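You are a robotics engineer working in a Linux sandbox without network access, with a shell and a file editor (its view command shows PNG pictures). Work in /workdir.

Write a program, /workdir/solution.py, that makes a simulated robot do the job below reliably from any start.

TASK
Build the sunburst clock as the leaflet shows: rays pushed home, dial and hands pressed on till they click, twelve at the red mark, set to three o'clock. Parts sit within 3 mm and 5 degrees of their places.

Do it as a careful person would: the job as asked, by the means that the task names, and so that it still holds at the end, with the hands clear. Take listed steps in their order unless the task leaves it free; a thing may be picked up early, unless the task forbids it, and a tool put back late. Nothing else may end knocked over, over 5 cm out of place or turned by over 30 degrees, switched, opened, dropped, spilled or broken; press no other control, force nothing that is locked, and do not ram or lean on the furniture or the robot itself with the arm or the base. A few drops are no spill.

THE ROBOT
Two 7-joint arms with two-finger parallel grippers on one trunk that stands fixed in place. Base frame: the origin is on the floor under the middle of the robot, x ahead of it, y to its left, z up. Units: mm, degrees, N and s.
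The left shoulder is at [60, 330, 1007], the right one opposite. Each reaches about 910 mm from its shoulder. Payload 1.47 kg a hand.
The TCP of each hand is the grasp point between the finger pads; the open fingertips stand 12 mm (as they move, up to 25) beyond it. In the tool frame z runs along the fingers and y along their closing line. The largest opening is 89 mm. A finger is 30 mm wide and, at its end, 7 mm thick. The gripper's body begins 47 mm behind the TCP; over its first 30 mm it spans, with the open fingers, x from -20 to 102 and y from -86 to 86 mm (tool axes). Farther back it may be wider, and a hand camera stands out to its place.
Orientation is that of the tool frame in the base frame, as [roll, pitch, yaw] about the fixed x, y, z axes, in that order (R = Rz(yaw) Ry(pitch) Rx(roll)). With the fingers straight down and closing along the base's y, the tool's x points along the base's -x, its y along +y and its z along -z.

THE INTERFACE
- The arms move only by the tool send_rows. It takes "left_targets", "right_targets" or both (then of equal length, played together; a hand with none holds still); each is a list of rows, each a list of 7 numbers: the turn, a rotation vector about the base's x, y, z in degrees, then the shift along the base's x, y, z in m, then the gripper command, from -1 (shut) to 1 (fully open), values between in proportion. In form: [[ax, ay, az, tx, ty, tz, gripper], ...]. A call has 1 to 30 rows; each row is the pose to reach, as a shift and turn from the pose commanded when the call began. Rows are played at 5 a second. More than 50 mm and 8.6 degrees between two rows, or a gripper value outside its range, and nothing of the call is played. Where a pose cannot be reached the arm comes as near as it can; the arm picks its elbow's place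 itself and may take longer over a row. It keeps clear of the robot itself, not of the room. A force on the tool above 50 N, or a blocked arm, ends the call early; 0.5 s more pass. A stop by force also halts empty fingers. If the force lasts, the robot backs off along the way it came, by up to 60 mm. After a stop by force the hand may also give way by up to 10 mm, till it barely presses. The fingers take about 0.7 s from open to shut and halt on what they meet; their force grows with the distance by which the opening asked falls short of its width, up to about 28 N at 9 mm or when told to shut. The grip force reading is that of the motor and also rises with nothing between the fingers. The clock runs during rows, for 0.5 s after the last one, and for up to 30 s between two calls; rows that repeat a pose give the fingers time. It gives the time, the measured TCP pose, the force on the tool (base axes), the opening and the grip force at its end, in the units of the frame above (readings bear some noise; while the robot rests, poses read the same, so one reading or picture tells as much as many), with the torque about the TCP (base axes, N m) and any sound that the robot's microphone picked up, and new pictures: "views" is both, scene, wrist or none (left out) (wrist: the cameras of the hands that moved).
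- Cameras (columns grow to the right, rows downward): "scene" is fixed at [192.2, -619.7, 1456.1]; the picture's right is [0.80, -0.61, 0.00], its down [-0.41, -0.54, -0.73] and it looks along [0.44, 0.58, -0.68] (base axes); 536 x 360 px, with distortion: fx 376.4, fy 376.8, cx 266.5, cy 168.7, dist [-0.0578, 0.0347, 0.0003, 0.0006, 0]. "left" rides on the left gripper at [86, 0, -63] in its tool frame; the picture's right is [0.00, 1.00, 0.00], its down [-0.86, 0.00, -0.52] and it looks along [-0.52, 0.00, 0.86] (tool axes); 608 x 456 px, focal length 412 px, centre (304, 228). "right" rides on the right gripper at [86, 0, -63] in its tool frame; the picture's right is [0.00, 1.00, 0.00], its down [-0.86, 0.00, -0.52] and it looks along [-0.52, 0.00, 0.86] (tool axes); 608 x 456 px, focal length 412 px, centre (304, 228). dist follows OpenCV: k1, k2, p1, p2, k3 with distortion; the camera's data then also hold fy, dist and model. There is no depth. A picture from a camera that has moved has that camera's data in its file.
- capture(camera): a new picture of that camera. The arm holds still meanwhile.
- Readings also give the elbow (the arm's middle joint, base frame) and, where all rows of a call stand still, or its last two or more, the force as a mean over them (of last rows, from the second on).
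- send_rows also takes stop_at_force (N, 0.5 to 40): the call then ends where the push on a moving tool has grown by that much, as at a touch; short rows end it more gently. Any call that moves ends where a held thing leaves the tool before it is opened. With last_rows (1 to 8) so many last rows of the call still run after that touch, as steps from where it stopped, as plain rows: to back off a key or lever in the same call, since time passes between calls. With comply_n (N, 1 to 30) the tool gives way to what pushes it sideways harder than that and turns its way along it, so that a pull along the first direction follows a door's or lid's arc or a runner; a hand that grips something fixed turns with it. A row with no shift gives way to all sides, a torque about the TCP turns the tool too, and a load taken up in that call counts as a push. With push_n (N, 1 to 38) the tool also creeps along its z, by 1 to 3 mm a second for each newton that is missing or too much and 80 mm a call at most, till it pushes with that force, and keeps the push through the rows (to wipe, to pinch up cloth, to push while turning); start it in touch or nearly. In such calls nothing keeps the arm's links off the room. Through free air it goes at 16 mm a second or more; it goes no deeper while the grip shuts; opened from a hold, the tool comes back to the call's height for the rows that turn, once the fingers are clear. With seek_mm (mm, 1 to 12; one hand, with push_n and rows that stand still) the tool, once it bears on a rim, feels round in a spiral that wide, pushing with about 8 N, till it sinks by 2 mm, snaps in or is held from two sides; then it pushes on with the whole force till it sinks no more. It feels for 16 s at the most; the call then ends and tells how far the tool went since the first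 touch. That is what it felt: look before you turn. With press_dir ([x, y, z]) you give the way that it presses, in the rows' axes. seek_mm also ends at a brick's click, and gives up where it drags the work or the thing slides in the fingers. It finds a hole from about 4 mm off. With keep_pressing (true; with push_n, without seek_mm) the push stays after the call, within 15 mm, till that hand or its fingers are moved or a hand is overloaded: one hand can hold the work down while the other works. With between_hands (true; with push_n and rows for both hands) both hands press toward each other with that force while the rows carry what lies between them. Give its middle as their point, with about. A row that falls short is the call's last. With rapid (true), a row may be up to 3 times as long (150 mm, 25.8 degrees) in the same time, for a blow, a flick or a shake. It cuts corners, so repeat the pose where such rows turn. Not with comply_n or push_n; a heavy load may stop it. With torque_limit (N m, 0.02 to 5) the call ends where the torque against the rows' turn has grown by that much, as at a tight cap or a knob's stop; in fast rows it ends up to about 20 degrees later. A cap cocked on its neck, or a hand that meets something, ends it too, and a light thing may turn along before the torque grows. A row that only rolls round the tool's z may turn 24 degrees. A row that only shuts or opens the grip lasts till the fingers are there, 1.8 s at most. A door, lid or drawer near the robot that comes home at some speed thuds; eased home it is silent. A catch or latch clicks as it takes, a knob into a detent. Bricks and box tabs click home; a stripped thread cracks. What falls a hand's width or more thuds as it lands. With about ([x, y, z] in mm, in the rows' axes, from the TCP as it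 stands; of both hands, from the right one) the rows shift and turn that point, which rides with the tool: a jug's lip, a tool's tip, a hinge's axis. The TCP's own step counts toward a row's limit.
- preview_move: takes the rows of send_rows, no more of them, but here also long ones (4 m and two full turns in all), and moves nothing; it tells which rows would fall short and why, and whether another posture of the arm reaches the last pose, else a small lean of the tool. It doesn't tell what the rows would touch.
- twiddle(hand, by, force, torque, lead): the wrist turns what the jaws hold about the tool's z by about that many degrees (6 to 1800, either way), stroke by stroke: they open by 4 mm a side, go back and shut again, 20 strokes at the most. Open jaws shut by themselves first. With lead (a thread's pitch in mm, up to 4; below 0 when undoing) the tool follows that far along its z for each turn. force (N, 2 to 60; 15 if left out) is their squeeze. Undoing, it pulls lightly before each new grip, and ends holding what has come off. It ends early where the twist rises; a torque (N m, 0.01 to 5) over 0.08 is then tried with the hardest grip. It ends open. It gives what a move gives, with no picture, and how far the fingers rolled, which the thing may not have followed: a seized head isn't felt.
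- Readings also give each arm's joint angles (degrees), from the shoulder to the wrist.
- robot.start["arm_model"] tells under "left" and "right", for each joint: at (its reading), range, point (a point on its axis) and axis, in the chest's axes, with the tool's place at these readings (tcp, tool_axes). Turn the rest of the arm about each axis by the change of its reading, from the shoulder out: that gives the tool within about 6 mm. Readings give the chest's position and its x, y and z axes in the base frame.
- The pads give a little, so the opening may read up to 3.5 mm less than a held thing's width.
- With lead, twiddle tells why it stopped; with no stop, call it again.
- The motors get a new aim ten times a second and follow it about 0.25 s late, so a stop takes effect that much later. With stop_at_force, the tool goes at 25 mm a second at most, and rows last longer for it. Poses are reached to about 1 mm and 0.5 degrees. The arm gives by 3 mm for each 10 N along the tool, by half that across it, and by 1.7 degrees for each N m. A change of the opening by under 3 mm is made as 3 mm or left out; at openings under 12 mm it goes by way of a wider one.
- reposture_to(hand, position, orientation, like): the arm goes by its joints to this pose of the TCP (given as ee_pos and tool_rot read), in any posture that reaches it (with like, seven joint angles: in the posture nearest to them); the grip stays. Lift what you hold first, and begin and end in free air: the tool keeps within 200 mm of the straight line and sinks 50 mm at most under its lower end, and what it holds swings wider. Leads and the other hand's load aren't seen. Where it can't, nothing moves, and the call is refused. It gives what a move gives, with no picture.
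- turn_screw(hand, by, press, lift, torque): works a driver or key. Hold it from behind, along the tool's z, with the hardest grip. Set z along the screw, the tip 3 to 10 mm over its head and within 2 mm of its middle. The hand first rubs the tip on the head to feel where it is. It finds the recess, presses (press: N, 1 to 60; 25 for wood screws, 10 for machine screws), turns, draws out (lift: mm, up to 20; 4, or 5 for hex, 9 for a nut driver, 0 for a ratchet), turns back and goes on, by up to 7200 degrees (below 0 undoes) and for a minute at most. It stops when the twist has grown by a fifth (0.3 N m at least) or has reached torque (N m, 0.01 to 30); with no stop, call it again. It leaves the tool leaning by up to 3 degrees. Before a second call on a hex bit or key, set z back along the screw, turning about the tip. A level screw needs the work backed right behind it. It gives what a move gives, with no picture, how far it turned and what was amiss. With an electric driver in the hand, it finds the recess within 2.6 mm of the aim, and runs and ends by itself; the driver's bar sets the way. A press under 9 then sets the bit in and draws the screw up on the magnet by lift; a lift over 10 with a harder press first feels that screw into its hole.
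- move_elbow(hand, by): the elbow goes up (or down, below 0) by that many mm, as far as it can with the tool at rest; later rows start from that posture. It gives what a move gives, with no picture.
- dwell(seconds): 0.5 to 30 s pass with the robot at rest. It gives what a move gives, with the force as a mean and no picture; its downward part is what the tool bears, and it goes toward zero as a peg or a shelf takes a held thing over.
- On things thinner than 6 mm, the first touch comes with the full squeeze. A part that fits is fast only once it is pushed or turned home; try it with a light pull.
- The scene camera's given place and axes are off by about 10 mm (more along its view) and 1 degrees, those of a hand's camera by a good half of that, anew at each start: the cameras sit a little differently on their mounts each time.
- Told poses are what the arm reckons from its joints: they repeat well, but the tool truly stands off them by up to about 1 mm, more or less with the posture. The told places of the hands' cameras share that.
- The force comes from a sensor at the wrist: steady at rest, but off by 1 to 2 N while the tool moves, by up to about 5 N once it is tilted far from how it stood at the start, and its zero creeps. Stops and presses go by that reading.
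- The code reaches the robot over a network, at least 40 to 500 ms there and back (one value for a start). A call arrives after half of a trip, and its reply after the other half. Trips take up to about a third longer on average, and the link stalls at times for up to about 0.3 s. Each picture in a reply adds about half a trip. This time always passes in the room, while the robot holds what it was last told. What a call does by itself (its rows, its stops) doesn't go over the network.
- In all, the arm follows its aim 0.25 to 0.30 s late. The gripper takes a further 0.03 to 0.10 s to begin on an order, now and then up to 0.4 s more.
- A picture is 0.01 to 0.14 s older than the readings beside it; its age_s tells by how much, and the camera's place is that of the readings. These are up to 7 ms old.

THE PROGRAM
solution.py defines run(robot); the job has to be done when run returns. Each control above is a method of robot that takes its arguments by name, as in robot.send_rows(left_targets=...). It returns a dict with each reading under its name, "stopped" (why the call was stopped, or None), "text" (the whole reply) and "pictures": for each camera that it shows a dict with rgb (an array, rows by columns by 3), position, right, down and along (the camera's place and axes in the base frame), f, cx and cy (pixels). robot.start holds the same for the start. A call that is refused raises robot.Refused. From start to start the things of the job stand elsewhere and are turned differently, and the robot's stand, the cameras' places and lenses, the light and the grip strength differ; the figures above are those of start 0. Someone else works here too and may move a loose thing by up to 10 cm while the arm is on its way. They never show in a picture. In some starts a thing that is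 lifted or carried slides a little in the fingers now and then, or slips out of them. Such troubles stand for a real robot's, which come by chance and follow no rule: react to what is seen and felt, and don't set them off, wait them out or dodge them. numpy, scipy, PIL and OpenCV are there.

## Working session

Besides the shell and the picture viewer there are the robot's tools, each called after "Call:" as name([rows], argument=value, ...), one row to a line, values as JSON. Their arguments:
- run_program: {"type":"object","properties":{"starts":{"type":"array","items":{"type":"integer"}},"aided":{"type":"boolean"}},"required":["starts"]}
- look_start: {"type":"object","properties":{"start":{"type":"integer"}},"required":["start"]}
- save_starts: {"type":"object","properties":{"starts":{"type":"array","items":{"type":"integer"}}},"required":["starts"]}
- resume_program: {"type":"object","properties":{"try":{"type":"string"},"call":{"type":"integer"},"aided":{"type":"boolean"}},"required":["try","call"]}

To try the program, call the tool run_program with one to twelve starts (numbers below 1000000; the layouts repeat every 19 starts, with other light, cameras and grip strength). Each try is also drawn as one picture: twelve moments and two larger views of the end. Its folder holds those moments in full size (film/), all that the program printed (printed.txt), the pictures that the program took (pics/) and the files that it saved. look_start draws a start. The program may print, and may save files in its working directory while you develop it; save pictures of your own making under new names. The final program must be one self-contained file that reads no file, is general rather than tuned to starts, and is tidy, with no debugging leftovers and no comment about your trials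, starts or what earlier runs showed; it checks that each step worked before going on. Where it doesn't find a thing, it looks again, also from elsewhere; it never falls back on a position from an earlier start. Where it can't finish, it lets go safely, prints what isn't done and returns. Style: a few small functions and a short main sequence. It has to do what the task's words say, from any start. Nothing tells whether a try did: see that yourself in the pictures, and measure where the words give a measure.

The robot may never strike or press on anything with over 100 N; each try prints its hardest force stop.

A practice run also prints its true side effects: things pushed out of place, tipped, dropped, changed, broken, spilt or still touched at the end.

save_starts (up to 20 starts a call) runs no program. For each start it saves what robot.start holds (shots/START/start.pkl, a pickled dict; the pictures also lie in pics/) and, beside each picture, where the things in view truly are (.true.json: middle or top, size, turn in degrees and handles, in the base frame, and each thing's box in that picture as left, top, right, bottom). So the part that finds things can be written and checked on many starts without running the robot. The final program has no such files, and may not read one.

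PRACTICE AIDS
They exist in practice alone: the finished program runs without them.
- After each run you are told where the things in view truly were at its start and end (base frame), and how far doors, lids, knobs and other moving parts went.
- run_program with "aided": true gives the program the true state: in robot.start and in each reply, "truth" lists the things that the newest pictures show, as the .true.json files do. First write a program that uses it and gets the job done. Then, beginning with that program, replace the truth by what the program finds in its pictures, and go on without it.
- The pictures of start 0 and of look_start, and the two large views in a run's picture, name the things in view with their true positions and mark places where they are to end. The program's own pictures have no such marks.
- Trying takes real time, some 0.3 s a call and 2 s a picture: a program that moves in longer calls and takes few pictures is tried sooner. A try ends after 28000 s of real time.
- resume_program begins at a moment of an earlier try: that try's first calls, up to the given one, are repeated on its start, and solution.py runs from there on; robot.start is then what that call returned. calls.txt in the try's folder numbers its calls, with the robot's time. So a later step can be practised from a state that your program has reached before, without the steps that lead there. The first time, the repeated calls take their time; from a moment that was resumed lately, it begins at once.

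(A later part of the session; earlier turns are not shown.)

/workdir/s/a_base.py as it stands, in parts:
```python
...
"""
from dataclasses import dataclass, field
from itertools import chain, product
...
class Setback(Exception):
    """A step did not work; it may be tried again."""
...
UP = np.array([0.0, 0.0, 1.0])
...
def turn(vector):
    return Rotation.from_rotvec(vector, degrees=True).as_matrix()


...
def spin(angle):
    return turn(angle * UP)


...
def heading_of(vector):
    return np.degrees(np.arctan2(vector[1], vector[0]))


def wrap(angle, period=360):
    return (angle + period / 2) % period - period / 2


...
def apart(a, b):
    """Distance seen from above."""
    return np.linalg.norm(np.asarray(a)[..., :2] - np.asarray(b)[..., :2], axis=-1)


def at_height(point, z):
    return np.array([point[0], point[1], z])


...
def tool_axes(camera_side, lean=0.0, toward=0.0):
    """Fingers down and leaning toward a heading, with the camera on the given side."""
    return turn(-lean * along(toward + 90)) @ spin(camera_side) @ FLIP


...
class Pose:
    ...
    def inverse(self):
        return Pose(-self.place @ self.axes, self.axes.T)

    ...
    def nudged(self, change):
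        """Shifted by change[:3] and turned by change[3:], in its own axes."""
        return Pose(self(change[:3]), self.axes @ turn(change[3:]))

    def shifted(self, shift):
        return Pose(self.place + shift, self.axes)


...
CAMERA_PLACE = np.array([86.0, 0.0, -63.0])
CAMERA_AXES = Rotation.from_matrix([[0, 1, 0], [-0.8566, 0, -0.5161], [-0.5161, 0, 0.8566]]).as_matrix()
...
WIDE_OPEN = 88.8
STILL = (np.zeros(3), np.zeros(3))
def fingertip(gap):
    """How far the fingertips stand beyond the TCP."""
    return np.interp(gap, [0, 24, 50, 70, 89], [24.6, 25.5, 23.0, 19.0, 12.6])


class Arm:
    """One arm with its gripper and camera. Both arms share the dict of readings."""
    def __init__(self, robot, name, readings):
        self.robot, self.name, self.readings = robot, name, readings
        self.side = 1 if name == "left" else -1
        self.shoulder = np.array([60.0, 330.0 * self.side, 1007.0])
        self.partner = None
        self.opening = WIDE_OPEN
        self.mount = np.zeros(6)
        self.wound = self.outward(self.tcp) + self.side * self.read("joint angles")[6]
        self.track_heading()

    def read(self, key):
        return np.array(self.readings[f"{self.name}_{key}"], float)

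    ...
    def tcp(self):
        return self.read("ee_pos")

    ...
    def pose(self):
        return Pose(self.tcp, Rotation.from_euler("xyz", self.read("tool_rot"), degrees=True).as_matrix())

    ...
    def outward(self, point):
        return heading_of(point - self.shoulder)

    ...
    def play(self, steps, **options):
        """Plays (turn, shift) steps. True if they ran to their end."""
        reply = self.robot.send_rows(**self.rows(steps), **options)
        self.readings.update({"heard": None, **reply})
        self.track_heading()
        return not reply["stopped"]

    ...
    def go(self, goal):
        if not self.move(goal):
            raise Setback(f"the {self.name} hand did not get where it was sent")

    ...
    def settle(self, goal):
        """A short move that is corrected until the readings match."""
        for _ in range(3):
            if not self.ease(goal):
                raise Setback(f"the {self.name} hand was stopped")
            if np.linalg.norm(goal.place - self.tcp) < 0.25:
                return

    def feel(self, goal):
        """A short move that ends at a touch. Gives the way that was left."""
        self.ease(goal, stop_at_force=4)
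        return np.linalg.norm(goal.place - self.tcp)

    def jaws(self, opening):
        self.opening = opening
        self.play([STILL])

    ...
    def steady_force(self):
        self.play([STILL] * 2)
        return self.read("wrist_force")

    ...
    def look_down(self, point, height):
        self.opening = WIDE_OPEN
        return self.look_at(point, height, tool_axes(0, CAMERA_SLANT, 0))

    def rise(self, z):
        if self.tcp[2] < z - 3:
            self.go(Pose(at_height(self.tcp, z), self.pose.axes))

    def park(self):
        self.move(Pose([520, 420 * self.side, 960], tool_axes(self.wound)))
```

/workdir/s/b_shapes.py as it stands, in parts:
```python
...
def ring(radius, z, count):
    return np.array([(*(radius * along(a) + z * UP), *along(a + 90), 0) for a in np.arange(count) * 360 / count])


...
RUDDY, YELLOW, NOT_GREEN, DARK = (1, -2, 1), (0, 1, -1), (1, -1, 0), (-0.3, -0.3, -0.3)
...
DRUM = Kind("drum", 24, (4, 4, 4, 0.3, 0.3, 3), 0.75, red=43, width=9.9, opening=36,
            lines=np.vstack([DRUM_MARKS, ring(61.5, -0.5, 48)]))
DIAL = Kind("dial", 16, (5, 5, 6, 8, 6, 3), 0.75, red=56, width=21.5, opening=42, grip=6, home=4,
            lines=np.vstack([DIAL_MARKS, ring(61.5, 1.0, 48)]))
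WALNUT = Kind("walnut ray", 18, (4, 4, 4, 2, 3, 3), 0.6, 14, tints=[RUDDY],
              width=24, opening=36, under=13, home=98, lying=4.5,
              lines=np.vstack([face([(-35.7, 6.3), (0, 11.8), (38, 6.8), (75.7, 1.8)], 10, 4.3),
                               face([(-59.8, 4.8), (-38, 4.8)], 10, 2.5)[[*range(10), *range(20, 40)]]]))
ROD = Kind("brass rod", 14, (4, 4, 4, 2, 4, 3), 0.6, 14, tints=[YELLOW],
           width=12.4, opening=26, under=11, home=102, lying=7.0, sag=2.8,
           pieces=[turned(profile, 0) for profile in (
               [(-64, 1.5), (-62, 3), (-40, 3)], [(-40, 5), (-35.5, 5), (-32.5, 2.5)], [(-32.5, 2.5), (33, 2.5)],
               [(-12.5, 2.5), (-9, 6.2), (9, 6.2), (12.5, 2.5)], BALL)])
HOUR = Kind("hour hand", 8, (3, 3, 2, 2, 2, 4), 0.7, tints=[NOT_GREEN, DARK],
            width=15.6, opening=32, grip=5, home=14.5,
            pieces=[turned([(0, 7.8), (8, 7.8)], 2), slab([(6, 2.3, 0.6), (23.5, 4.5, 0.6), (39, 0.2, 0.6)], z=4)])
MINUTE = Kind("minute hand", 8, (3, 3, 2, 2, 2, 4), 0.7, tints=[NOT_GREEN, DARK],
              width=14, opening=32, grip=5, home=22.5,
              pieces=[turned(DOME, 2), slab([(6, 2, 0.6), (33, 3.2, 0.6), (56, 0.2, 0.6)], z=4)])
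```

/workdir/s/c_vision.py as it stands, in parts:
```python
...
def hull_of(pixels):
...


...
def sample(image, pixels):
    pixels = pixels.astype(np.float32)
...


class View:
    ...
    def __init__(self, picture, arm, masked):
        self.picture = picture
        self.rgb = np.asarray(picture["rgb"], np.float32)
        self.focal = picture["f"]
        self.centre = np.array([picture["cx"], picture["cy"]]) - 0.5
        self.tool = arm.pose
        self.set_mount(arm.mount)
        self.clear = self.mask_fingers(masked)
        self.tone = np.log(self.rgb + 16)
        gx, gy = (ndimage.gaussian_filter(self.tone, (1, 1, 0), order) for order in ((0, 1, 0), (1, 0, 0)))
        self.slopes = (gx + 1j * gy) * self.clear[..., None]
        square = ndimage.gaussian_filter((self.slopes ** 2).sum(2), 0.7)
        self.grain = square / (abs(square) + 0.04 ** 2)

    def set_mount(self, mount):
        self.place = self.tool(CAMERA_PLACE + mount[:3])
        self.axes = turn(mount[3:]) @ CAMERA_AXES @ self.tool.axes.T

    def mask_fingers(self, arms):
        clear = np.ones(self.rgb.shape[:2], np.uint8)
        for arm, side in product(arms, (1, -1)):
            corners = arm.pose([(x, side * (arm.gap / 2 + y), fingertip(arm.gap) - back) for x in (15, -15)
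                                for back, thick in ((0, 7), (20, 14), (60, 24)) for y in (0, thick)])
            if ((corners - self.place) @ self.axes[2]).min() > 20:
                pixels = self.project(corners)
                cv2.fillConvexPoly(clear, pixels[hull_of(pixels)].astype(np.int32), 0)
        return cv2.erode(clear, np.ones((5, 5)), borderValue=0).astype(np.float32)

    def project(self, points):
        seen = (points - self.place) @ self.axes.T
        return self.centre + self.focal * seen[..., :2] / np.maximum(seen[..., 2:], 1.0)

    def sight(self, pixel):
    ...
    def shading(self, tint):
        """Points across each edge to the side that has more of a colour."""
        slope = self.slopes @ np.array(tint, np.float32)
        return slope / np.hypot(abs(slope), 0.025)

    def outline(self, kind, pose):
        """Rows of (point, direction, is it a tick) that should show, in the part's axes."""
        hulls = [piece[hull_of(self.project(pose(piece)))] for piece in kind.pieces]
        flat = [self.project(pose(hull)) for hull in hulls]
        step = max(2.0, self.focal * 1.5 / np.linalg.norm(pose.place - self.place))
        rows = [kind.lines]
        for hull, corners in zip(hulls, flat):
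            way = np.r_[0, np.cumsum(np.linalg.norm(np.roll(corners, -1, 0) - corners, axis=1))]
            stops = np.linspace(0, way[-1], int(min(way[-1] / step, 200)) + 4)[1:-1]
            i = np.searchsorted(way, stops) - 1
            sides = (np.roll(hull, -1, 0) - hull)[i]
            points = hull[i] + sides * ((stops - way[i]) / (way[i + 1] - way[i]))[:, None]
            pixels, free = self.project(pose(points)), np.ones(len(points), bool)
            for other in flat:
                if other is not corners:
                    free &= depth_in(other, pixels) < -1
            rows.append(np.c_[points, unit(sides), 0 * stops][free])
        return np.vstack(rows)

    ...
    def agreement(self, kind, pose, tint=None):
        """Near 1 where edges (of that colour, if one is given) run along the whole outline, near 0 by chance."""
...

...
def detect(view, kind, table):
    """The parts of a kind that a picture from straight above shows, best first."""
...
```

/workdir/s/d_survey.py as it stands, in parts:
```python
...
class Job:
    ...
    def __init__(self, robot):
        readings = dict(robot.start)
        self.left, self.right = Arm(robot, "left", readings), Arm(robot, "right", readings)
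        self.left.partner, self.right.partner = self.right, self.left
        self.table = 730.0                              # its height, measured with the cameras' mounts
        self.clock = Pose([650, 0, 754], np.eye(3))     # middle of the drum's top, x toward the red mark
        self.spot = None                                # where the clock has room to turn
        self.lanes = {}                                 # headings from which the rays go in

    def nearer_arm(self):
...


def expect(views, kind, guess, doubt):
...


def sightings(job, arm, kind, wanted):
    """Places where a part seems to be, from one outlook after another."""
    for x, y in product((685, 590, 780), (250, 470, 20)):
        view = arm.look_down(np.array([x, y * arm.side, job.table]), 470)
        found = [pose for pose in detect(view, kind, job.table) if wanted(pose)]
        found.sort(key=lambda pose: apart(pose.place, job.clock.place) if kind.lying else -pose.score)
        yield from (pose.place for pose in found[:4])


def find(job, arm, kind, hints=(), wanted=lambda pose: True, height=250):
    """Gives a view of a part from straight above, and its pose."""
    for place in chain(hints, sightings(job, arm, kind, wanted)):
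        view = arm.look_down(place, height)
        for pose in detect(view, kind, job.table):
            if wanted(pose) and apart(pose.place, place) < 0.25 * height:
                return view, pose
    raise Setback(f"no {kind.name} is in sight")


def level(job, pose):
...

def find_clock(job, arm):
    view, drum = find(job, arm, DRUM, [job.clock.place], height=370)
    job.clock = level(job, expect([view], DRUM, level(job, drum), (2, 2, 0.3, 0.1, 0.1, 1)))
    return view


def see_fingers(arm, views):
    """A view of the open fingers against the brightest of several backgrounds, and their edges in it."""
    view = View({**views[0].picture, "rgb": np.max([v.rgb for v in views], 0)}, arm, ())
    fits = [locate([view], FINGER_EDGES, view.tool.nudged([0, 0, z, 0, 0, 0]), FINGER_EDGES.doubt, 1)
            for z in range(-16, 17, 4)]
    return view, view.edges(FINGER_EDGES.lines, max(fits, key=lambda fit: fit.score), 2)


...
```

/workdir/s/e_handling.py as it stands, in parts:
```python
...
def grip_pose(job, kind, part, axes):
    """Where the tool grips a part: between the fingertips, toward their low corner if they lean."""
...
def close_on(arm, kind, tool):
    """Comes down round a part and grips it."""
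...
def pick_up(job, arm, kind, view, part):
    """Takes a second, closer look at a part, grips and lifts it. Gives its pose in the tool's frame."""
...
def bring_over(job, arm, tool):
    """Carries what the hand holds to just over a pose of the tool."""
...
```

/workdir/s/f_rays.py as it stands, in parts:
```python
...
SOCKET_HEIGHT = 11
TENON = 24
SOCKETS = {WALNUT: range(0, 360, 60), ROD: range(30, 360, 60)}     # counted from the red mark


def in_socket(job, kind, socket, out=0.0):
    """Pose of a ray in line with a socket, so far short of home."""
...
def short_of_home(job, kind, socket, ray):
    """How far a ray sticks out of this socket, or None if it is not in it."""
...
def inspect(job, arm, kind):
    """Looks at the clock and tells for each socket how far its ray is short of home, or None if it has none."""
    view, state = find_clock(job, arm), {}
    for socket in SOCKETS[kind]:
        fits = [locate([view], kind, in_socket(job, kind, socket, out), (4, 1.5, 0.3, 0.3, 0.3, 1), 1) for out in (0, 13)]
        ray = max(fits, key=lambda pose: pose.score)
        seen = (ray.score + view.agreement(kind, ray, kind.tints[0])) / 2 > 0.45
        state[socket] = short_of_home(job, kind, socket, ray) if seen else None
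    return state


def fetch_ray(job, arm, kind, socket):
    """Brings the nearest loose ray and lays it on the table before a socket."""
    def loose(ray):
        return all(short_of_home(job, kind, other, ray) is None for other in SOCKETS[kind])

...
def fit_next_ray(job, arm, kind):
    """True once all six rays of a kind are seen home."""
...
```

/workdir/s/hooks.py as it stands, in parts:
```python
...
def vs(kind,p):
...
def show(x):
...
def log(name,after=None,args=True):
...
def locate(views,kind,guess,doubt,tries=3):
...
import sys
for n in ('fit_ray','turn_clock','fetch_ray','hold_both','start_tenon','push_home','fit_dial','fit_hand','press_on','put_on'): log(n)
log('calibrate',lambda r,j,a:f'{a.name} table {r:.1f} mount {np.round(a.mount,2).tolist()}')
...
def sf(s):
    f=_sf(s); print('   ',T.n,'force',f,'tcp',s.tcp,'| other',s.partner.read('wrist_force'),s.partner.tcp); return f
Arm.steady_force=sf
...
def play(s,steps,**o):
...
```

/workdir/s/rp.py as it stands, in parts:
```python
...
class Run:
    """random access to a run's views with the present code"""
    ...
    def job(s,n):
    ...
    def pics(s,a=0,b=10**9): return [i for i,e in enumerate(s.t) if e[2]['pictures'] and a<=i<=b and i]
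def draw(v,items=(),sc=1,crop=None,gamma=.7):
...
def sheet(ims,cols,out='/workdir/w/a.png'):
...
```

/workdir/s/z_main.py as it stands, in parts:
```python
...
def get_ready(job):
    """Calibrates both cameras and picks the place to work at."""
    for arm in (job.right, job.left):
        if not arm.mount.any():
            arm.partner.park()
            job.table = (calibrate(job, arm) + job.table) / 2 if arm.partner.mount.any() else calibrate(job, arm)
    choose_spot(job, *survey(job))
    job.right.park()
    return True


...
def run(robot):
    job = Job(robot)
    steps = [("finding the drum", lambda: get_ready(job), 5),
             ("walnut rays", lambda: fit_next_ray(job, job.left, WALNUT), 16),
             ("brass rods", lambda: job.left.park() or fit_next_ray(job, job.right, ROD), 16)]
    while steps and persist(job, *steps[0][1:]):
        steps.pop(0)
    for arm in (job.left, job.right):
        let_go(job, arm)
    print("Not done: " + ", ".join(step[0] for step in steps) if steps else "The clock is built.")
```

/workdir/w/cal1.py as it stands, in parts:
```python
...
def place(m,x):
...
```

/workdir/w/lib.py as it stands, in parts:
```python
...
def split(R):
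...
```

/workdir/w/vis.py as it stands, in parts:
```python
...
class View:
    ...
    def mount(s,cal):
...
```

View /workdir/w/a.png

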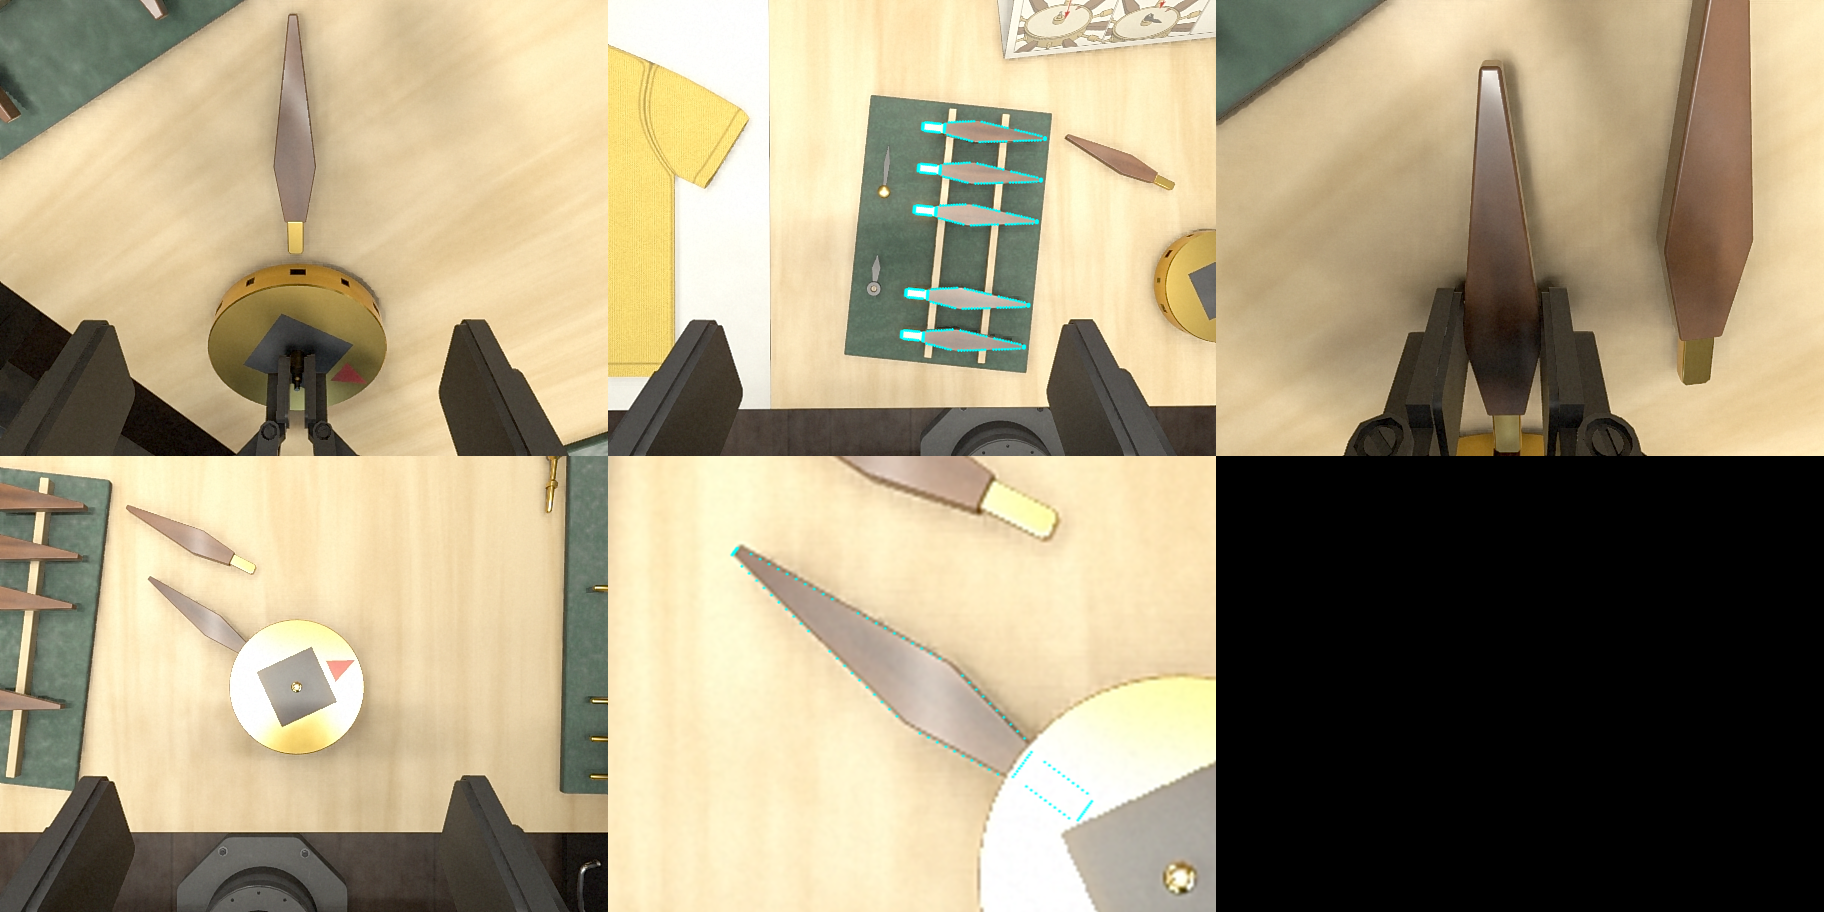

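```bash
cd /workdir/s && python3 - <<'E'
s=open('c_vision.py').read()
i=s.index('        self.clear = self.mask_fingers'); j=s.index('    def project')
s=s[:i]+'''        self.tone = np.log(self.rgb + 16)
        gx, gy = (ndimage.gaussian_filter(self.tone, (1, 1, 0), order) for order in ((0, 1, 0), (1, 0, 0)))
        self.slopes = gx + 1j * gy
        square = ndimage.gaussian_filter((self.slopes ** 2).sum(2), 0.7)
        self.grain = square / (abs(square) + 0.04 ** 2)
        self.clear = np.pad(np.ones(np.array(square.shape) - 4, np.float32), 2)
        for hand, side in product(masked, (1, -1)):
            self.hide(hand.pose([(x, side * (hand.gap / 2 + y), fingertip(hand.gap) - back) for x in (15, -15)
                                 for back, thick in ((0, 7), (20, 14), (60, 24)) for y in (0, thick)]))

    def set_mount(self, mount):
        self.place = self.tool(CAMERA_PLACE + mount[:3])
        self.axes = turn(mount[3:]) @ CAMERA_AXES @ self.tool.axes.T

    def hide(self, corners):
        """Leaves out what lies behind a convex body."""
        if ((corners - self.place) @ self.axes[2]).min() > 20:
            pixels = self.project(corners)
            outline = np.rint(pixels[hull_of(pixels)]).astype(np.int32)
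            cv2.fillConvexPoly(self.clear, outline, 0)
            cv2.polylines(self.clear, [outline], True, 0, 4)
            self.grain *= self.clear

'''+s[j:]
s=s.replace("return slope / np.hypot(abs(slope), 0.025)","return slope / np.hypot(abs(slope), 0.025) * self.clear")
s=s.replace('''    def outline(self''','''    def colour(self, points, tint):
        return np.median(sample(self.tone, self.project(points)[None])[0] @ tint)

    def outline(self''')
open('c_vision.py','w').write(s)
s=open('b_shapes.py').read()
s=s.replace("tints=[RUDDY],","tints=[RUDDY, DARK],")
open('b_shapes.py','w').write(s)
s=open('d_survey.py').read()
s=s.replace("if wanted(pose)","if wanted(view, pose)").replace("wanted=lambda pose: True","wanted=lambda view, pose: True")
s=s.replace('''        self.lanes = {} ''','''        self.placed = set()                             # parts that are on the spindle
        self.clicked = set()                            # those of them that were heard to click
        self.lanes = {} ''')
i=s.index('def find_clock'); j=s.index('def see_fingers')
s=s[:i]+'''def find_clock(job, arm):
    """Finds the drum anew. Gives a view from above in which only the rays count."""
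    view, drum = find(job, arm, DRUM, [job.clock.place], height=370)
    job.clock = level(job, expect([view], DRUM, level(job, drum), (2, 2, 0.3, 0.1, 0.1, 1)))
    view.hide(job.clock(ring(62, 0, 32)[:, :3]))
    return view


'''+s[j:]
open('d_survey.py','w').write(s)
s=open('f_rays.py').read()
s=s.replace("def loose(ray)","def loose(_, ray)").replace("view.agreement(kind, ray, kind.tints[0])","view.agreement(kind, ray, kind.tints[-1])")
open('f_rays.py','w').write(s)
s=open('a_base.py').read()
s=s.replace('''        self.readings.update({"heard": None, **reply})
''','''        self.readings.update(reply)
        self.heard += str(reply.get("heard") or "")
''').replace('''        self.opening = WIDE_OPEN
        self.mount''','''        self.opening = WIDE_OPEN
        self.heard = ""
        self.mount''').replace("from dataclasses","from contextlib import suppress\nfrom dataclasses")
open('a_base.py','w').write(s)
s=open('z_main.py').read()
s=s.replace('''lambda: job.left.park() or fit_next_ray(job, job.right, ROD), 16)]''','''lambda: fit_next_ray(job, job.right, ROD), 16),
             ("dial", lambda: fit_dial(job), 10),
             ("hour hand", lambda: fit_hand(job, HOUR), 8),
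             ("minute hand", lambda: fit_hand(job, MINUTE), 8)]''').replace('''        steps.pop(0)
''','''        steps.pop(0)
        job.left.park()
        job.right.park()
''').replace("    job.right.park()\n    return True","    return True")
open('z_main.py','w').write(s)
E
cat > g_face.py <<'E'

# ---------------------------------------------------------------- dial and hands

SPINDLE_HEIGHT = 28.5
POINTING = {DIAL: 0, HOUR: -90, MINUTE: 0}      # from the red mark, at three o'clock


def on_spindle(job, kind, heading):
    return Pose(job.clock.place + kind.home * UP, spin(heading))


def see_face(job, arm):
    """Finds the clock with its dial on; the rays tell where the hidden mark is. Gives a view and the dial."""
    view, dial = find(job, arm, DIAL, [job.clock.place], height=370)
    job.clock = level(job, Pose(dial.place, job.clock.axes))
    dial = expect([view], DIAL, on_spindle(job, DIAL, dial.heading), (2, 2, 0.5, 0.2, 0.2, 1))
    rays = [ray for ray in detect(view, WALNUT, job.table) if abs(apart(ray.place, dial.place) - WALNUT.home) < 6]
    if len(rays) < 3:
        raise Setback("the rays do not show round the dial")
    turned_by = np.mean([wrap(heading_of(ray.place - dial.place) - job.clock.heading, 60) for ray in rays])
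    job.clock = level(job, Pose(dial.place, spin(job.clock.heading + turned_by)))
    return view, dial


def put_on(job, arm, kind, held, dial=None):
    """Lowers the part in the hand over the spindle until it rests."""
    heading = job.clock.heading + POINTING[kind]
    if kind is DIAL:
        heading = arm.outward(job.clock.place) - heading_of(held.inverse().axes[:, 0])
    over = (SPINDLE_HEIGHT + (8 if kind is DIAL else 4) - kind.home) * UP
    bring_over(job, arm, on_spindle(job, kind, heading).shifted(over) @ held.inverse())
    for _ in range(2):
        view = arm.view()
        held = view.tool.inverse() @ expect([view], kind, view.tool @ held, (3, 3, 1, 2, 3, 8))
        if dial:
            dial = expect([view], DIAL, dial, (3, 3, 0.3, 0.1, 0.1, 2))
            job.clock.place[:2] = dial.place[:2]
        seated = on_spindle(job, kind, heading) @ held.inverse()
        arm.settle(seated.shifted(over))
    arm.heard = ""
    for _ in range(3):
        if arm.feel(seated.shifted(at_height(arm.tcp - seated.place, 1.5))) < 2:
            job.placed.add(kind)
            return
        arm.play([STILL] * 2, push_n=5, seek_mm=3, press_dir=[0, 0, -1])
    arm.rise(job.table + 130)
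    raise Setback(f"the {kind.name} does not slide onto the spindle")


def press(arm, limit, twist=0.0):
    """Presses straight down until it clicks or the force is reached, twists if asked, and eases off."""
    start, idle = arm.tcp, arm.steady_force()
    force, sent = np.zeros(3), np.zeros(3)
    while force[2] < limit and start[2] - arm.tcp[2] < 14 and sent[2] > -45 and not arm.heard:
        step = np.array([*(0.8 * force[:2]), -min(3.5, 1 + (limit - force[2]) / 3)])
        if not arm.play([(np.zeros(3), step * t) for t in (0.5, 1, 1, 1)]):
            raise Setback("the press was stopped")
        sent, force = sent + step, arm.read("wrist_force") - idle
    if twist:
        arm.play([(twist * t * UP, np.zeros(3)) for t in np.linspace(0, 1, int(abs(twist) / 4) + 3)])
    arm.play([(np.zeros(3), (arm.tcp - start - sent) * t) for t in (0.3, 0.6, 1, 1)])


def grip_hub(job, arm, kind, part, camera_side):
    """Takes a part that sits on the spindle, from straight above."""
    tool = grip_pose(job, kind, part, tool_axes(camera_side))
    arm.opening = kind.opening
    arm.go(tool.shifted(35 * UP))
    close_on(arm, kind, tool)


def press_top(job, arm, kind, part):
    """Presses on a hand's hub with the fingertips."""
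    arm.jaws(8 if kind is HOUR else 3)
    tool = Pose(part.place + (fingertip(arm.opening) + 10) * UP, tool_axes(part.heading))
    arm.go(tool.shifted(12 * UP))
    arm.feel(tool)
    press(arm, 38)


def withdraw(job, arm, kind):
    if arm.heard:
        job.clicked.add(kind)
    arm.jaws(kind.opening)
    arm.rise(job.table + 130)


def set_right(job, arm, kind, part):
    """Turns a part on the spindle to where it must point and presses it on. True if nothing was left to do."""
    error = wrap(job.clock.heading + POINTING[kind] - part.heading)
    if kind in job.clicked and abs(error) < 2.5:
        return True
    arm.heard = ""
    if kind is not DIAL and abs(error) < 2.5:
        press_top(job, arm, kind, part)
    else:
        grip_hub(job, arm, kind, part, arm.outward(part.place) - error / 2 if kind is DIAL else part.heading)
        if kind in job.clicked:
            press(arm, 18, twist=error)
        else:
            arm.play([(error * t * UP, np.zeros(3)) for t in np.linspace(0, 1, int(abs(error) / 8) + 3)])
            if abs(error) < 10:
                press(arm, 38 if kind is DIAL else 16)
    withdraw(job, arm, kind)
    return False


def fit_dial(job):
    """One step toward a dial that is pressed on with its twelve at the red mark. True once it is."""
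    if DIAL in job.placed:
        arm = job.nearer_arm()
        arm.partner.park()
        return set_right(job, arm, DIAL, see_face(job, arm)[1])
    arm = job.right
    with suppress(Setback):
        find_clock(job, arm)
    put_on(job, arm, DIAL, pick_up(job, arm, DIAL, *find(job, arm, DIAL)))
    withdraw(job, arm, DIAL)
    return False


def see_hand(job, arm, kind):
    """Finds a hand that sits on the spindle."""
    view = arm.look_down(job.clock.place, 220)
    tried = [on_spindle(job, kind, job.clock.heading + POINTING[kind] + angle) for angle in range(-180, 180, 3)]
    guess = max(tried, key=lambda pose: view.agreement(kind, pose, DARK))
    return expect([view], kind, guess, (1, 1, 0.3, 0.2, 0.2, 3))


def fit_hand(job, kind):
    """One step toward a hand that is pressed on and shows three o'clock. True once it is."""
    def fits(view, pose):
        brass = view.colour(pose(ring(5.3, 8, 12)[:, :3]), YELLOW) > 0.2
        return brass == (kind is MINUTE) and apart(pose.place, job.clock.place) > 5

    arm = job.left
    dial = see_face(job, arm)[1]
    if kind in job.placed:
        return set_right(job, arm, kind, see_hand(job, arm, kind))
    put_on(job, arm, kind, pick_up(job, arm, kind, *find(job, arm, kind, wanted=fits, height=220)), dial)
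    press(arm, 16)
    withdraw(job, arm, kind)
    return False
E
sed -i "s/'press_on','put_on'/'press','put_on','set_right','press_top'/" hooks.py
cat >> hooks.py <<'E'
_pl2=Arm.play
def play2(s,steps,**o):
    r=_pl2(s,steps,**o)
    if sys._getframe(1).f_code.co_name=='press' or 'stop_at_force' in o and not r: print('   ',T.n,'pr',s.read('wrist_force'),s.tcp,s.gap)
    return r
Arm.play=play2
E
cat > t6.py <<'E'
from rp import *
R=Run('019'); globals().update({k:v for k,v in R.G.items() if k[0]!='_'})
v=R.view(84); f=detect(v,WALNUT,730); print([show(p) for p in f])
v=R.view(129); job,_=R.job(129); job.clock=Pose([620.6,-97.1,754],spin(-65.1)); v.hide(job.clock(ring(62,0,32)[:,:3])); p=locate([v],WALNUT,in_socket(job,WALNUT,120),(4,1.5,.3,.3,.3,1),1); print(vs(WALNUT,p),short_of_home(job,WALNUT,120,p),p.score,v.agreement(WALNUT,p,DARK))
E
python3 t6.py
```

```text
['<[793.3 172.  748.5] h-96.6 t[-0.5 -0.1] s0.85>', '<[609.2 192.4 748.6] h-96.1 t[-1.2  0. ] s0.83>', '<[563.1 197.6 748.2] h-96.0 t[-1.   0.1] s0.83>', '<[747.3 177.2 748.7] h-96.5 t[-1.   0.1] s0.82>', '<[701.3 182.3 749.1] h-96.4 t[-1.1  0.1] s0.82>', '<[755.8   5.7 747.4] h64.6 t[ 1.7 -1.3] s0.70>']
err [-2.5  0.9  1. ] 0.6 -1.5571112298276932 0.8828637335311653 0.5439271395910366
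```

```bash
cd /workdir/s && python3 - <<'E'
s=open('f_rays.py').read()
s=s.replace('''        fits = [locate([view], kind, in_socket(job, kind, socket, out), (4, 1.5, 0.3, 0.3, 0.3, 1), 1) for out in (0, 13)]
''','''        fits = [locate([view], kind, in_socket(job, kind, socket, out).nudged(DROOP), (4, 1.5, 0.2, 0.3, 0.1, 1), 1)
                for out in (0, 13)]
''').replace("TENON = 24\n","TENON = 24\nDROOP = np.array([0, 0, -0.8, 0, 1.0, 0])       # of a ray in its socket\n")
open('f_rays.py','w').write(s)
E
```

```text
(no output)
```

Call:
run_program(starts=[1,4], aided=true)

```text
start 1: the program ran to its end; ended at 1305 s after 632 calls; force stops 0; side effects: none; picture: runs/020_start1/film.png
truly, at the start (base frame, mm): clock drum middle [659.0, -94.0, 756.0], turned -173.0 degrees; walnut ray middle [564.0, 190.0, 752.0], turned -96.0 degrees; brass rod middle [538.0, -425.0, 750.0], turned -91.0 degrees; walnut ray middle [610.0, 185.0, 752.0], turned -96.0 degrees; brass rod middle [573.0, -425.0, 750.0], turned -91.0 degrees; walnut ray middle [656.0, 180.0, 752.0], turned -96.0 degrees; brass rod middle [608.0, -426.0, 750.0], turned -91.0 degrees; walnut ray middle [701.0, 175.0, 752.0], turned -96.0 degrees; brass rod middle [846.0, -346.0, 737.0], turned -6.0 degrees; walnut ray middle [747.0, 170.0, 752.0], turned -96.0 degrees; brass rod middle [550.0, -562.0, 737.0], turned -5.0 degrees; walnut ray middle [793.0, 165.0, 752.0], turned -96.0 degrees; brass rod middle [713.0, -428.0, 750.0], turned -91.0 degrees; clock dial middle [821.0, -475.0, 754.0], turned 16.0 degrees; short hour hand middle [636.0, 286.0, 742.0], turned -6.0 degrees; long minute hand middle [754.0, 274.0, 743.0], turned -96.0 degrees
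truly, at the end (base frame, mm): clock drum middle [620.0, -95.0, 756.0], turned -139.0 degrees; walnut ray middle [584.0, -195.0, 740.0], turned -110.0 degrees; brass rod middle [538.0, -425.0, 750.0], turned -91.0 degrees; walnut ray middle [724.0, -76.0, 738.0], turned 10.0 degrees; brass rod middle [573.0, -425.0, 750.0], turned -91.0 degrees; walnut ray middle [657.0, 5.0, 740.0], turned 69.0 degrees; brass rod middle [709.0, -126.0, 740.0], turned -19.0 degrees; walnut ray middle [688.0, -176.0, 739.0], turned -51.0 degrees; brass rod middle [846.0, -346.0, 737.0], turned -6.0 degrees; walnut ray middle [515.0, -113.0, 738.0], turned -171.0 degrees; brass rod middle [550.0, -562.0, 737.0], turned -5.0 degrees; walnut ray middle [551.0, -14.0, 739.0], turned 130.0 degrees; brass rod middle [713.0, -428.0, 750.0], turned -91.0 degrees; clock dial middle [821.0, -475.0, 754.0], turned 16.0 degrees; rod rest middle [698.0, -434.0, 741.0], turned -91.0 degrees; ray rest middle [681.0, 203.0, 739.0], turned -96.0 degrees
Trying again: the fingers met something on the way to the brass rod
Trying again: the fingers met something on the way to the brass rod
Trying again: the fingers met something on the way to the brass rod
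Trying again: the fingers met something on the way to the brass rod
Trying again: the fingers met something on the way to the brass rod
Trying again: the fingers met something on the way to the brass rod
Not done: brass rods, dial, hour hand, minute hand
calls 632 cpu 117

start 4: the program ran to its end; ended at 1054 s after 413 calls; force stops 0; side effects: none; picture: runs/020_start4/film.png
truly, at the start (base frame, mm): clock drum middle [701.0, -39.0, 756.0], turned 151.0 degrees; walnut ray middle [565.0, 260.0, 752.0], turned -97.0 degrees; brass rod middle [537.0, -395.0, 750.0], turned -88.0 degrees; walnut ray middle [610.0, 254.0, 752.0], turned -97.0 degrees; brass rod middle [572.0, -394.0, 750.0], turned -88.0 degrees; walnut ray middle [656.0, 248.0, 752.0], turned -97.0 degrees; brass rod middle [683.0, -284.0, 737.0], turned 4.0 degrees; walnut ray middle [702.0, 243.0, 752.0], turned -97.0 degrees; brass rod middle [642.0, -392.0, 750.0], turned -88.0 degrees; walnut ray middle [747.0, 237.0, 752.0], turned -97.0 degrees; brass rod middle [841.0, -285.0, 737.0], turned 1.0 degrees; walnut ray middle [793.0, 231.0, 752.0], turned -97.0 degrees; brass rod middle [504.0, -461.0, 737.0], turned 87.0 degrees; clock dial middle [858.0, -468.0, 747.0], turned 54.0 degrees; short hour hand middle [638.0, 356.0, 742.0], turned -7.0 degrees; long minute hand middle [756.0, 340.0, 743.0], turned -97.0 degrees
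truly, at the end (base frame, mm): clock drum middle [665.0, -33.0, 756.0], turned 145.0 degrees; walnut ray middle [742.0, 86.0, 779.0], turned 52.0 degrees; brass rod middle [537.0, -395.0, 750.0], turned -88.0 degrees; walnut ray middle [744.0, 85.0, 761.0], turned 51.0 degrees; brass rod middle [572.0, -394.0, 750.0], turned -88.0 degrees; walnut ray middle [744.0, 87.0, 743.0], turned 51.0 degrees; brass rod middle [683.0, -284.0, 737.0], turned 4.0 degrees; walnut ray middle [744.0, 84.0, 734.0], turned 55.0 degrees; brass rod middle [642.0, -392.0, 750.0], turned -88.0 degrees; walnut ray middle [747.0, 91.0, 752.0], turned 47.0 degrees; brass rod middle [841.0, -285.0, 737.0], turned 1.0 degrees; walnut ray middle [751.0, 94.0, 770.0], turned 43.0 degrees; brass rod middle [504.0, -461.0, 737.0], turned 87.0 degrees; clock dial middle [858.0, -468.0, 747.0], turned 54.0 degrees; short hour hand middle [638.0, 356.0, 742.0], turned -7.0 degrees; long minute hand middle [756.0, 340.0, 743.0], turned -97.0 degrees
Trying again: no walnut ray is in sight
Trying again: no walnut ray is in sight
Trying again: no walnut ray is in sight
Trying again: no walnut ray is in sight
Trying again: no walnut ray is in sight
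Trying again: no walnut ray is in sight
Not done: walnut rays, brass rods, dial, hour hand, minute hand
calls 413 cpu 232
```

```bash
cd /workdir; grep -v "see drum\|find drum" runs/020_start4/log.txt | sed -n 1,32p | cut -c1-200; echo ======; grep -n "inspect\|Trying\|!" runs/020_start1/log.txt | cut -c1-150 | head -30
```

```text
  12 calibrate right table 730.1 mount [7.74, 6.27, -0.98, 0.35, -0.35, 0.64]
  24 calibrate left table 730.2 mount [1.13, 5.59, -1.51, 0.36, 0.15, 0.36]
  38 choose_spot [664. -32.   0.] walnut ray:55 brass rod:-75
  42 inspect 0:None 60:None 120:None 180:None 240:None 300:None
42 fit_ray  left walnut ray 180 None
42 turn_clock  left -125
  47 close_on left drum gap 10.1 off [ 0.3 -0.6  0.3] tilt [ -9.1 -17.8] j7 -23.3
50 fetch_ray  left walnut ray 180
  54 find walnut ray  <[702.2 250.8 751. ] h-97.3 t[-1.2  0.1] s0.88> err [ 0.2 -0.7 -1. ] -0.3
    56 see walnut ray <[702.3 250.9 752.7] h-97.4 t[0.1 0.2] s0.87> moved [-0.   0.   1.7] err [ 0.1 -0.7  0.7] -0.4
  58 close_on left walnut ray gap 24.0 off [-0.1  0.  -0. ] tilt [0.1 0.2] j7 -106.1
    61 ! None None []
Trying again: the left hand did not get where it was sent
    64 ! None None []
  69 inspect 0:None 60:None 120:None 180:None 240:None 300:None
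69 fit_ray  left walnut ray 180 None
69 turn_clock  left -125
69 fetch_ray  left walnut ray 180
  75 find walnut ray  <[656.4 256.8 750.8] h-97.2 t[-1.6  0.2] s0.87> err [-0.8 -0.6 -1.2] -0.2
    77 see walnut ray <[656.4 256.6 752.3] h-97.1 t[0.1 0. ] s0.87> moved [ 0.2 -0.   1.5] err [-0.6 -0.6  0.3] -0.1
  79 close_on left walnut ray gap 24.0 off [ 0.2 -0.7  0.6] tilt [0.1 0. ] j7 -78.0
    81 ! None None []
Trying again: the left hand did not get where it was sent
    82 ! stopped in row 18 (left hand): the force on the tool changed by as much as was asked; the commanded pose now lies on the row's line, as far along as the tool got None ["stopped in row 18 (lef
    82 pr [ 0.2 -0.1  0.6] [738.5  80.5 765.1] 24.0
    84 ! None None []
  89 inspect 0:None 60:None 120:None 180:None 240:None 300:None
89 fit_ray  left walnut ray 180 None
89 turn_clock  left -125
89 fetch_ray  left walnut ray 180
  93 find walnut ray  <[747.8 245.2 751. ] h-97.3 t[-1.5  0.2] s0.86> err [-0.3 -0.2 -1. ] -0.3
    95 see walnut ray <[747.9 245.  752.2] h-97.3 t[ 0.1 -0.1] s0.86> moved [0.3 0.2 1.2] err [-0.  -0.   0.2] -0.3
======
18:  42 inspect 0:None 60:None 120:None 180:None 240:None 300:None
42:  97 inspect 0:None 60:None 120:0.4 180:None 240:None 300:None
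66:  150 inspect 0:None 60:-1.4 120:0.6 180:None 240:None 300:None
90:  205 inspect 0:-0.4 60:-1.3 120:0.2 180:None 240:None 300:None
114:  259 inspect 0:-0.5 60:-1.6 120:1.6 180:None 240:None 300:-0.1
138:  313 inspect 0:-0.9 60:0.4 120:0.2 180:None 240:-1.2 300:-0.3
162:  368 inspect 0:1.1 60:-1.6 120:0.4 180:-1.0 240:-1.1 300:-0.5
165:  372 inspect 30:None 90:None 150:None 210:None 270:None 330:None
173:    387 ! stopped in row 14 (right hand): the force on the tool changed by as much as was asked; the commanded pose now lies on the row's line, as
175:Trying again: the fingers met something on the way to the brass rod
178:  393 inspect 30:None 90:None 150:None 210:None 270:None 330:None
184:    400 ! stopped in row 14 (right hand): the force on the tool changed by as much as was asked; the commanded pose now lies on the row's line, as
186:Trying again: the fingers met something on the way to the brass rod
189:  406 inspect 30:None 90:None 150:None 210:None 270:None 330:None
195:    413 ! stopped in row 12 (right hand): the force on the tool changed by as much as was asked; the commanded pose now lies on the row's line, as
197:Trying again: the fingers met something on the way to the brass rod
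200:  419 inspect 30:None 90:None 150:None 210:None 270:None 330:None
206:    426 ! stopped in row 14 (right hand): the force on the tool changed by as much as was asked; the commanded pose now lies on the row's line, as
208:Trying again: the fingers met something on the way to the brass rod
211:  432 inspect 30:None 90:None 150:None 210:None 270:None 330:None
217:    439 ! stopped in row 14 (right hand): the force on the tool changed by as much as was asked; the commanded pose now lies on the row's line, as
219:Trying again: the fingers met something on the way to the brass rod
222:  445 inspect 30:None 90:None 150:None 210:None 270:None 330:None
228:    452 ! stopped in row 13 (right hand): the force on the tool changed by as much as was asked; the commanded pose now lies on the row's line, as
230:Trying again: the fingers met something on the way to the brass rod
233:  458 inspect 30:None 90:None 150:None 210:None 270:None 330:None
239:    465 ! stopped in row 12 (right hand): the force on the tool changed by as much as was asked; the commanded pose now lies on the row's line, as
241:Trying again: the fingers met something on the way to the brass rod
244:  471 inspect 30:None 90:None 150:None 210:None 270:None 330:None
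250:    478 ! stopped in row 13 (right hand): the force on the tool changed by as much as was asked; the commanded pose now lies on the row's line, as
```

```bash
cd /workdir/s && sed -n 165,175p ../runs/020_start1/log.txt | cut -c1-140; cat > t6.py <<'E'
from rp import *
R=Run('020_start4')
for n in (59,60,61,62,63,64,80,81):
    r=R.t[n][2]; print(n,r['clock'],r['left_ee_pos'],r['left_tool_rot'],r['left_joint angles'],r['left_elbow'],[l[:400] for l in r['text'].split('\n') if 'short' in l])
print(R.t[0][2]['arm_model']['left'])
E
python3 t6.py; python3 rp.py 020_start1 383 385 387 2>&1 | tail -1; python3 - <<'E'
from rp import *
R=Run('020_start1'); print(R.pics(372,392))
sheet([draw(R.view(n)) for n in R.pics(372,390)[-3:]],3)
E
```

```text
  372 inspect 30:None 90:None 150:None 210:None 270:None 330:None
372 fit_ray  right brass rod 30 None
372 turn_clock  right -105
    374 see drum <[620.5 -96.  753.9] h-124.2 t[-0.  0.] s0.96> moved [ 0.1 -0.1  0. ] err [ 0.3 -0.4 -0.1] -0.2
  377 close_on right drum gap 9.6 off [0.2 0.  0.5] tilt [  4.5 -19.5] j7 -0.7
380 fetch_ray  right brass rod 30
  384 find brass rod  <[ 852.  -346.2  739.6] h-5.5 t[0.1 1.3] s0.86> err [0.  0.4 2.6] 0.5
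    386 see brass rod <[ 852.2 -346.2  735. ] h-5.6 t[-0.4 -3.2] s0.91> moved [ 0.3  0.1 -4.6] err [ 0.2  0.5 -2. ] 0.4
    387 ! stopped in row 14 (right hand): the force on the tool changed by as much as was asked; the commanded pose now lies on the row's li
    387 pr [ 0.3 -0.8  0.5] [ 851.4 -346.5  766.6] 25.6
Trying again: the fingers met something on the way to the brass rod
59 127.8 [701.7, 251.2, 820.2] [179.7, 0.0, -97.4] [30.5, 49.3, -34.7, 77.2, 29.1, 62.8, -105.6] [290.9, 229.0, 1166.1] []
60 133.6 [737.6, 77.4, 819.8] [179.8, -0.4, 54.9] [17.5, 73.8, 14.0, 25.0, -14.0, 81.6, 78.4] [337.9, 229.0, 1040.0] []
61 134.4 [738.2, 77.1, 820.5] [179.6, -0.4, 54.8] [17.7, 74.6, 14.3, 23.4, -14.2, 82.3, 78.2] [338.0, 227.9, 1036.0] ['left hand out of reach, approached as far as the arm can: row 1 (row 1: the arm is stretched; short by 22.0 mm and 0.0 degrees)']
62 140.0 [738.1, 77.1, 756.3] [179.5, -0.5, 54.8] [17.3, 74.0, 10.1, 34.9, -10.6, 71.0, 78.3] [340.1, 233.1, 1037.9] []
63 141.1 [738.1, 77.1, 756.4] [179.5, -0.5, 55.3] [17.4, 74.0, 10.0, 34.9, -10.5, 71.0, 78.8] [340.1, 233.1, 1037.9] []
64 142.6 [736.2, 78.0, 848.0] [179.4, -0.5, 55.3] [19.9, 70.5, 3.1, 26.1, -3.2, 82.8, 76.6] [334.9, 228.0, 1055.9] ['left hand out of reach, approached as far as the arm can: row 3 (row 3: the arm is stretched; short by 12.0 mm and 0.0 degrees)']
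80 183.5 [656.0, 255.9, 821.7] [-180.0, 0.0, -97.2] [-12.3, 36.7, 23.8, 93.7, -17.5, 53.4, -79.4] [272.9, 355.0, 1212.9] []
81 188.1 [738.1, 80.8, 820.4] [179.9, 0.1, 51.0] [20.7, 75.4, -3.0, 21.3, 3.1, 83.2, 70.6] [338.9, 228.2, 1029.9] ['left hand out of reach, approached as far as the arm can: row 19 (row 19: the arm is stretched; short by 6.0 mm and 4.0 degrees)']
{'at': [38.99, -17.77, -14.93, 120.58, -4.63, 76.76, -154.23], 'range': [[-175.0, 175.0], [-116.0, 118.0], [-175.0, 175.0], [-3.0, 181.0], [-175.0, 175.0], [-95.0, 178.0], [-175.0, 175.0]], 'point': [[60.0, 330.0, 0.0], [60.0, 330.0, 0.0], [-9.5, 386.3, 279.0], [36.5, 366.4, 294.5], [355.3, 219.2, 290.7], [355.3, 219.2, 290.7], [423.6, 186.2, 193.6]], 'axis': [[0.0, 0.0, -1.0], [0.6291, 0.7773, 0.0], [0.2373, -0.1921, -0.9523], [0.4172, 0.9054, -0.0786], [-0.876, 0.4237, 0.2305], [0.4354, 0.9003, -0.0001], [0.0014, -0.0006, 1.0]], 'slides': [False, False, False, False, False, False, False], 'tcp': [423.4, 186.2, 43.8], 'tool_axes': [[-1.0, 0.0007, 0.0014], [0.0007, 1.0, 0.0006], [-0.0014, 0.0006, -1.0]]}
IndexError: list index out of range
[372, 374, 382, 384, 386]
```

View /workdir/w/a.png

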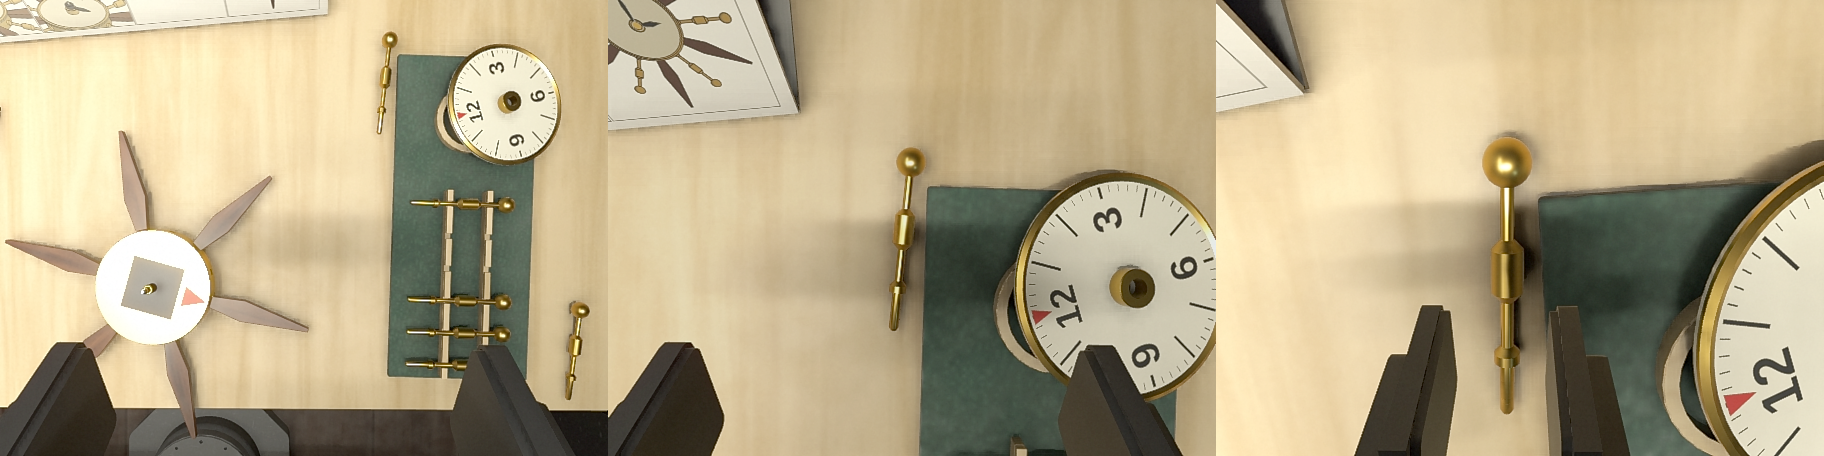

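```bash
cd /workdir/s && cat > t6.py <<'E'
from rp import *
R=Run('020_start4'); globals().update({k:v for k,v in R.G.items() if k[0]!='_'})
ims=[]; WALNUT.plain=.3
for n in R.pics(70,76):
    v=R.view(n); f=detect(v,WALNUT,730); print(n,[(p.place.round().tolist(),round(p.heading),round(float(p.score),2),round(float(v.agreement(WALNUT,p)),2),round(float(v.agreement(WALNUT,p,DARK)),2),round(float(v.agreement(WALNUT,p,RUDDY)),2)) for p in f if p.place[1]<150][:3]); ims.append(draw(v,[(WALNUT,p) for p in f if p.score>.5]))
sheet(ims,3)
E
python3 t6.py
```

```text
71 [([737.0, 83.0, 747.0], 57, 0.74, 0.91, 0.58, 0.26)]
73 [([739.0, 79.0, 747.0], 55, 0.56, 0.83, 0.35, 0.28)]
75 [([733.0, 83.0, 746.0], 56, 0.77, 0.87, 0.09, 0.66)]
```

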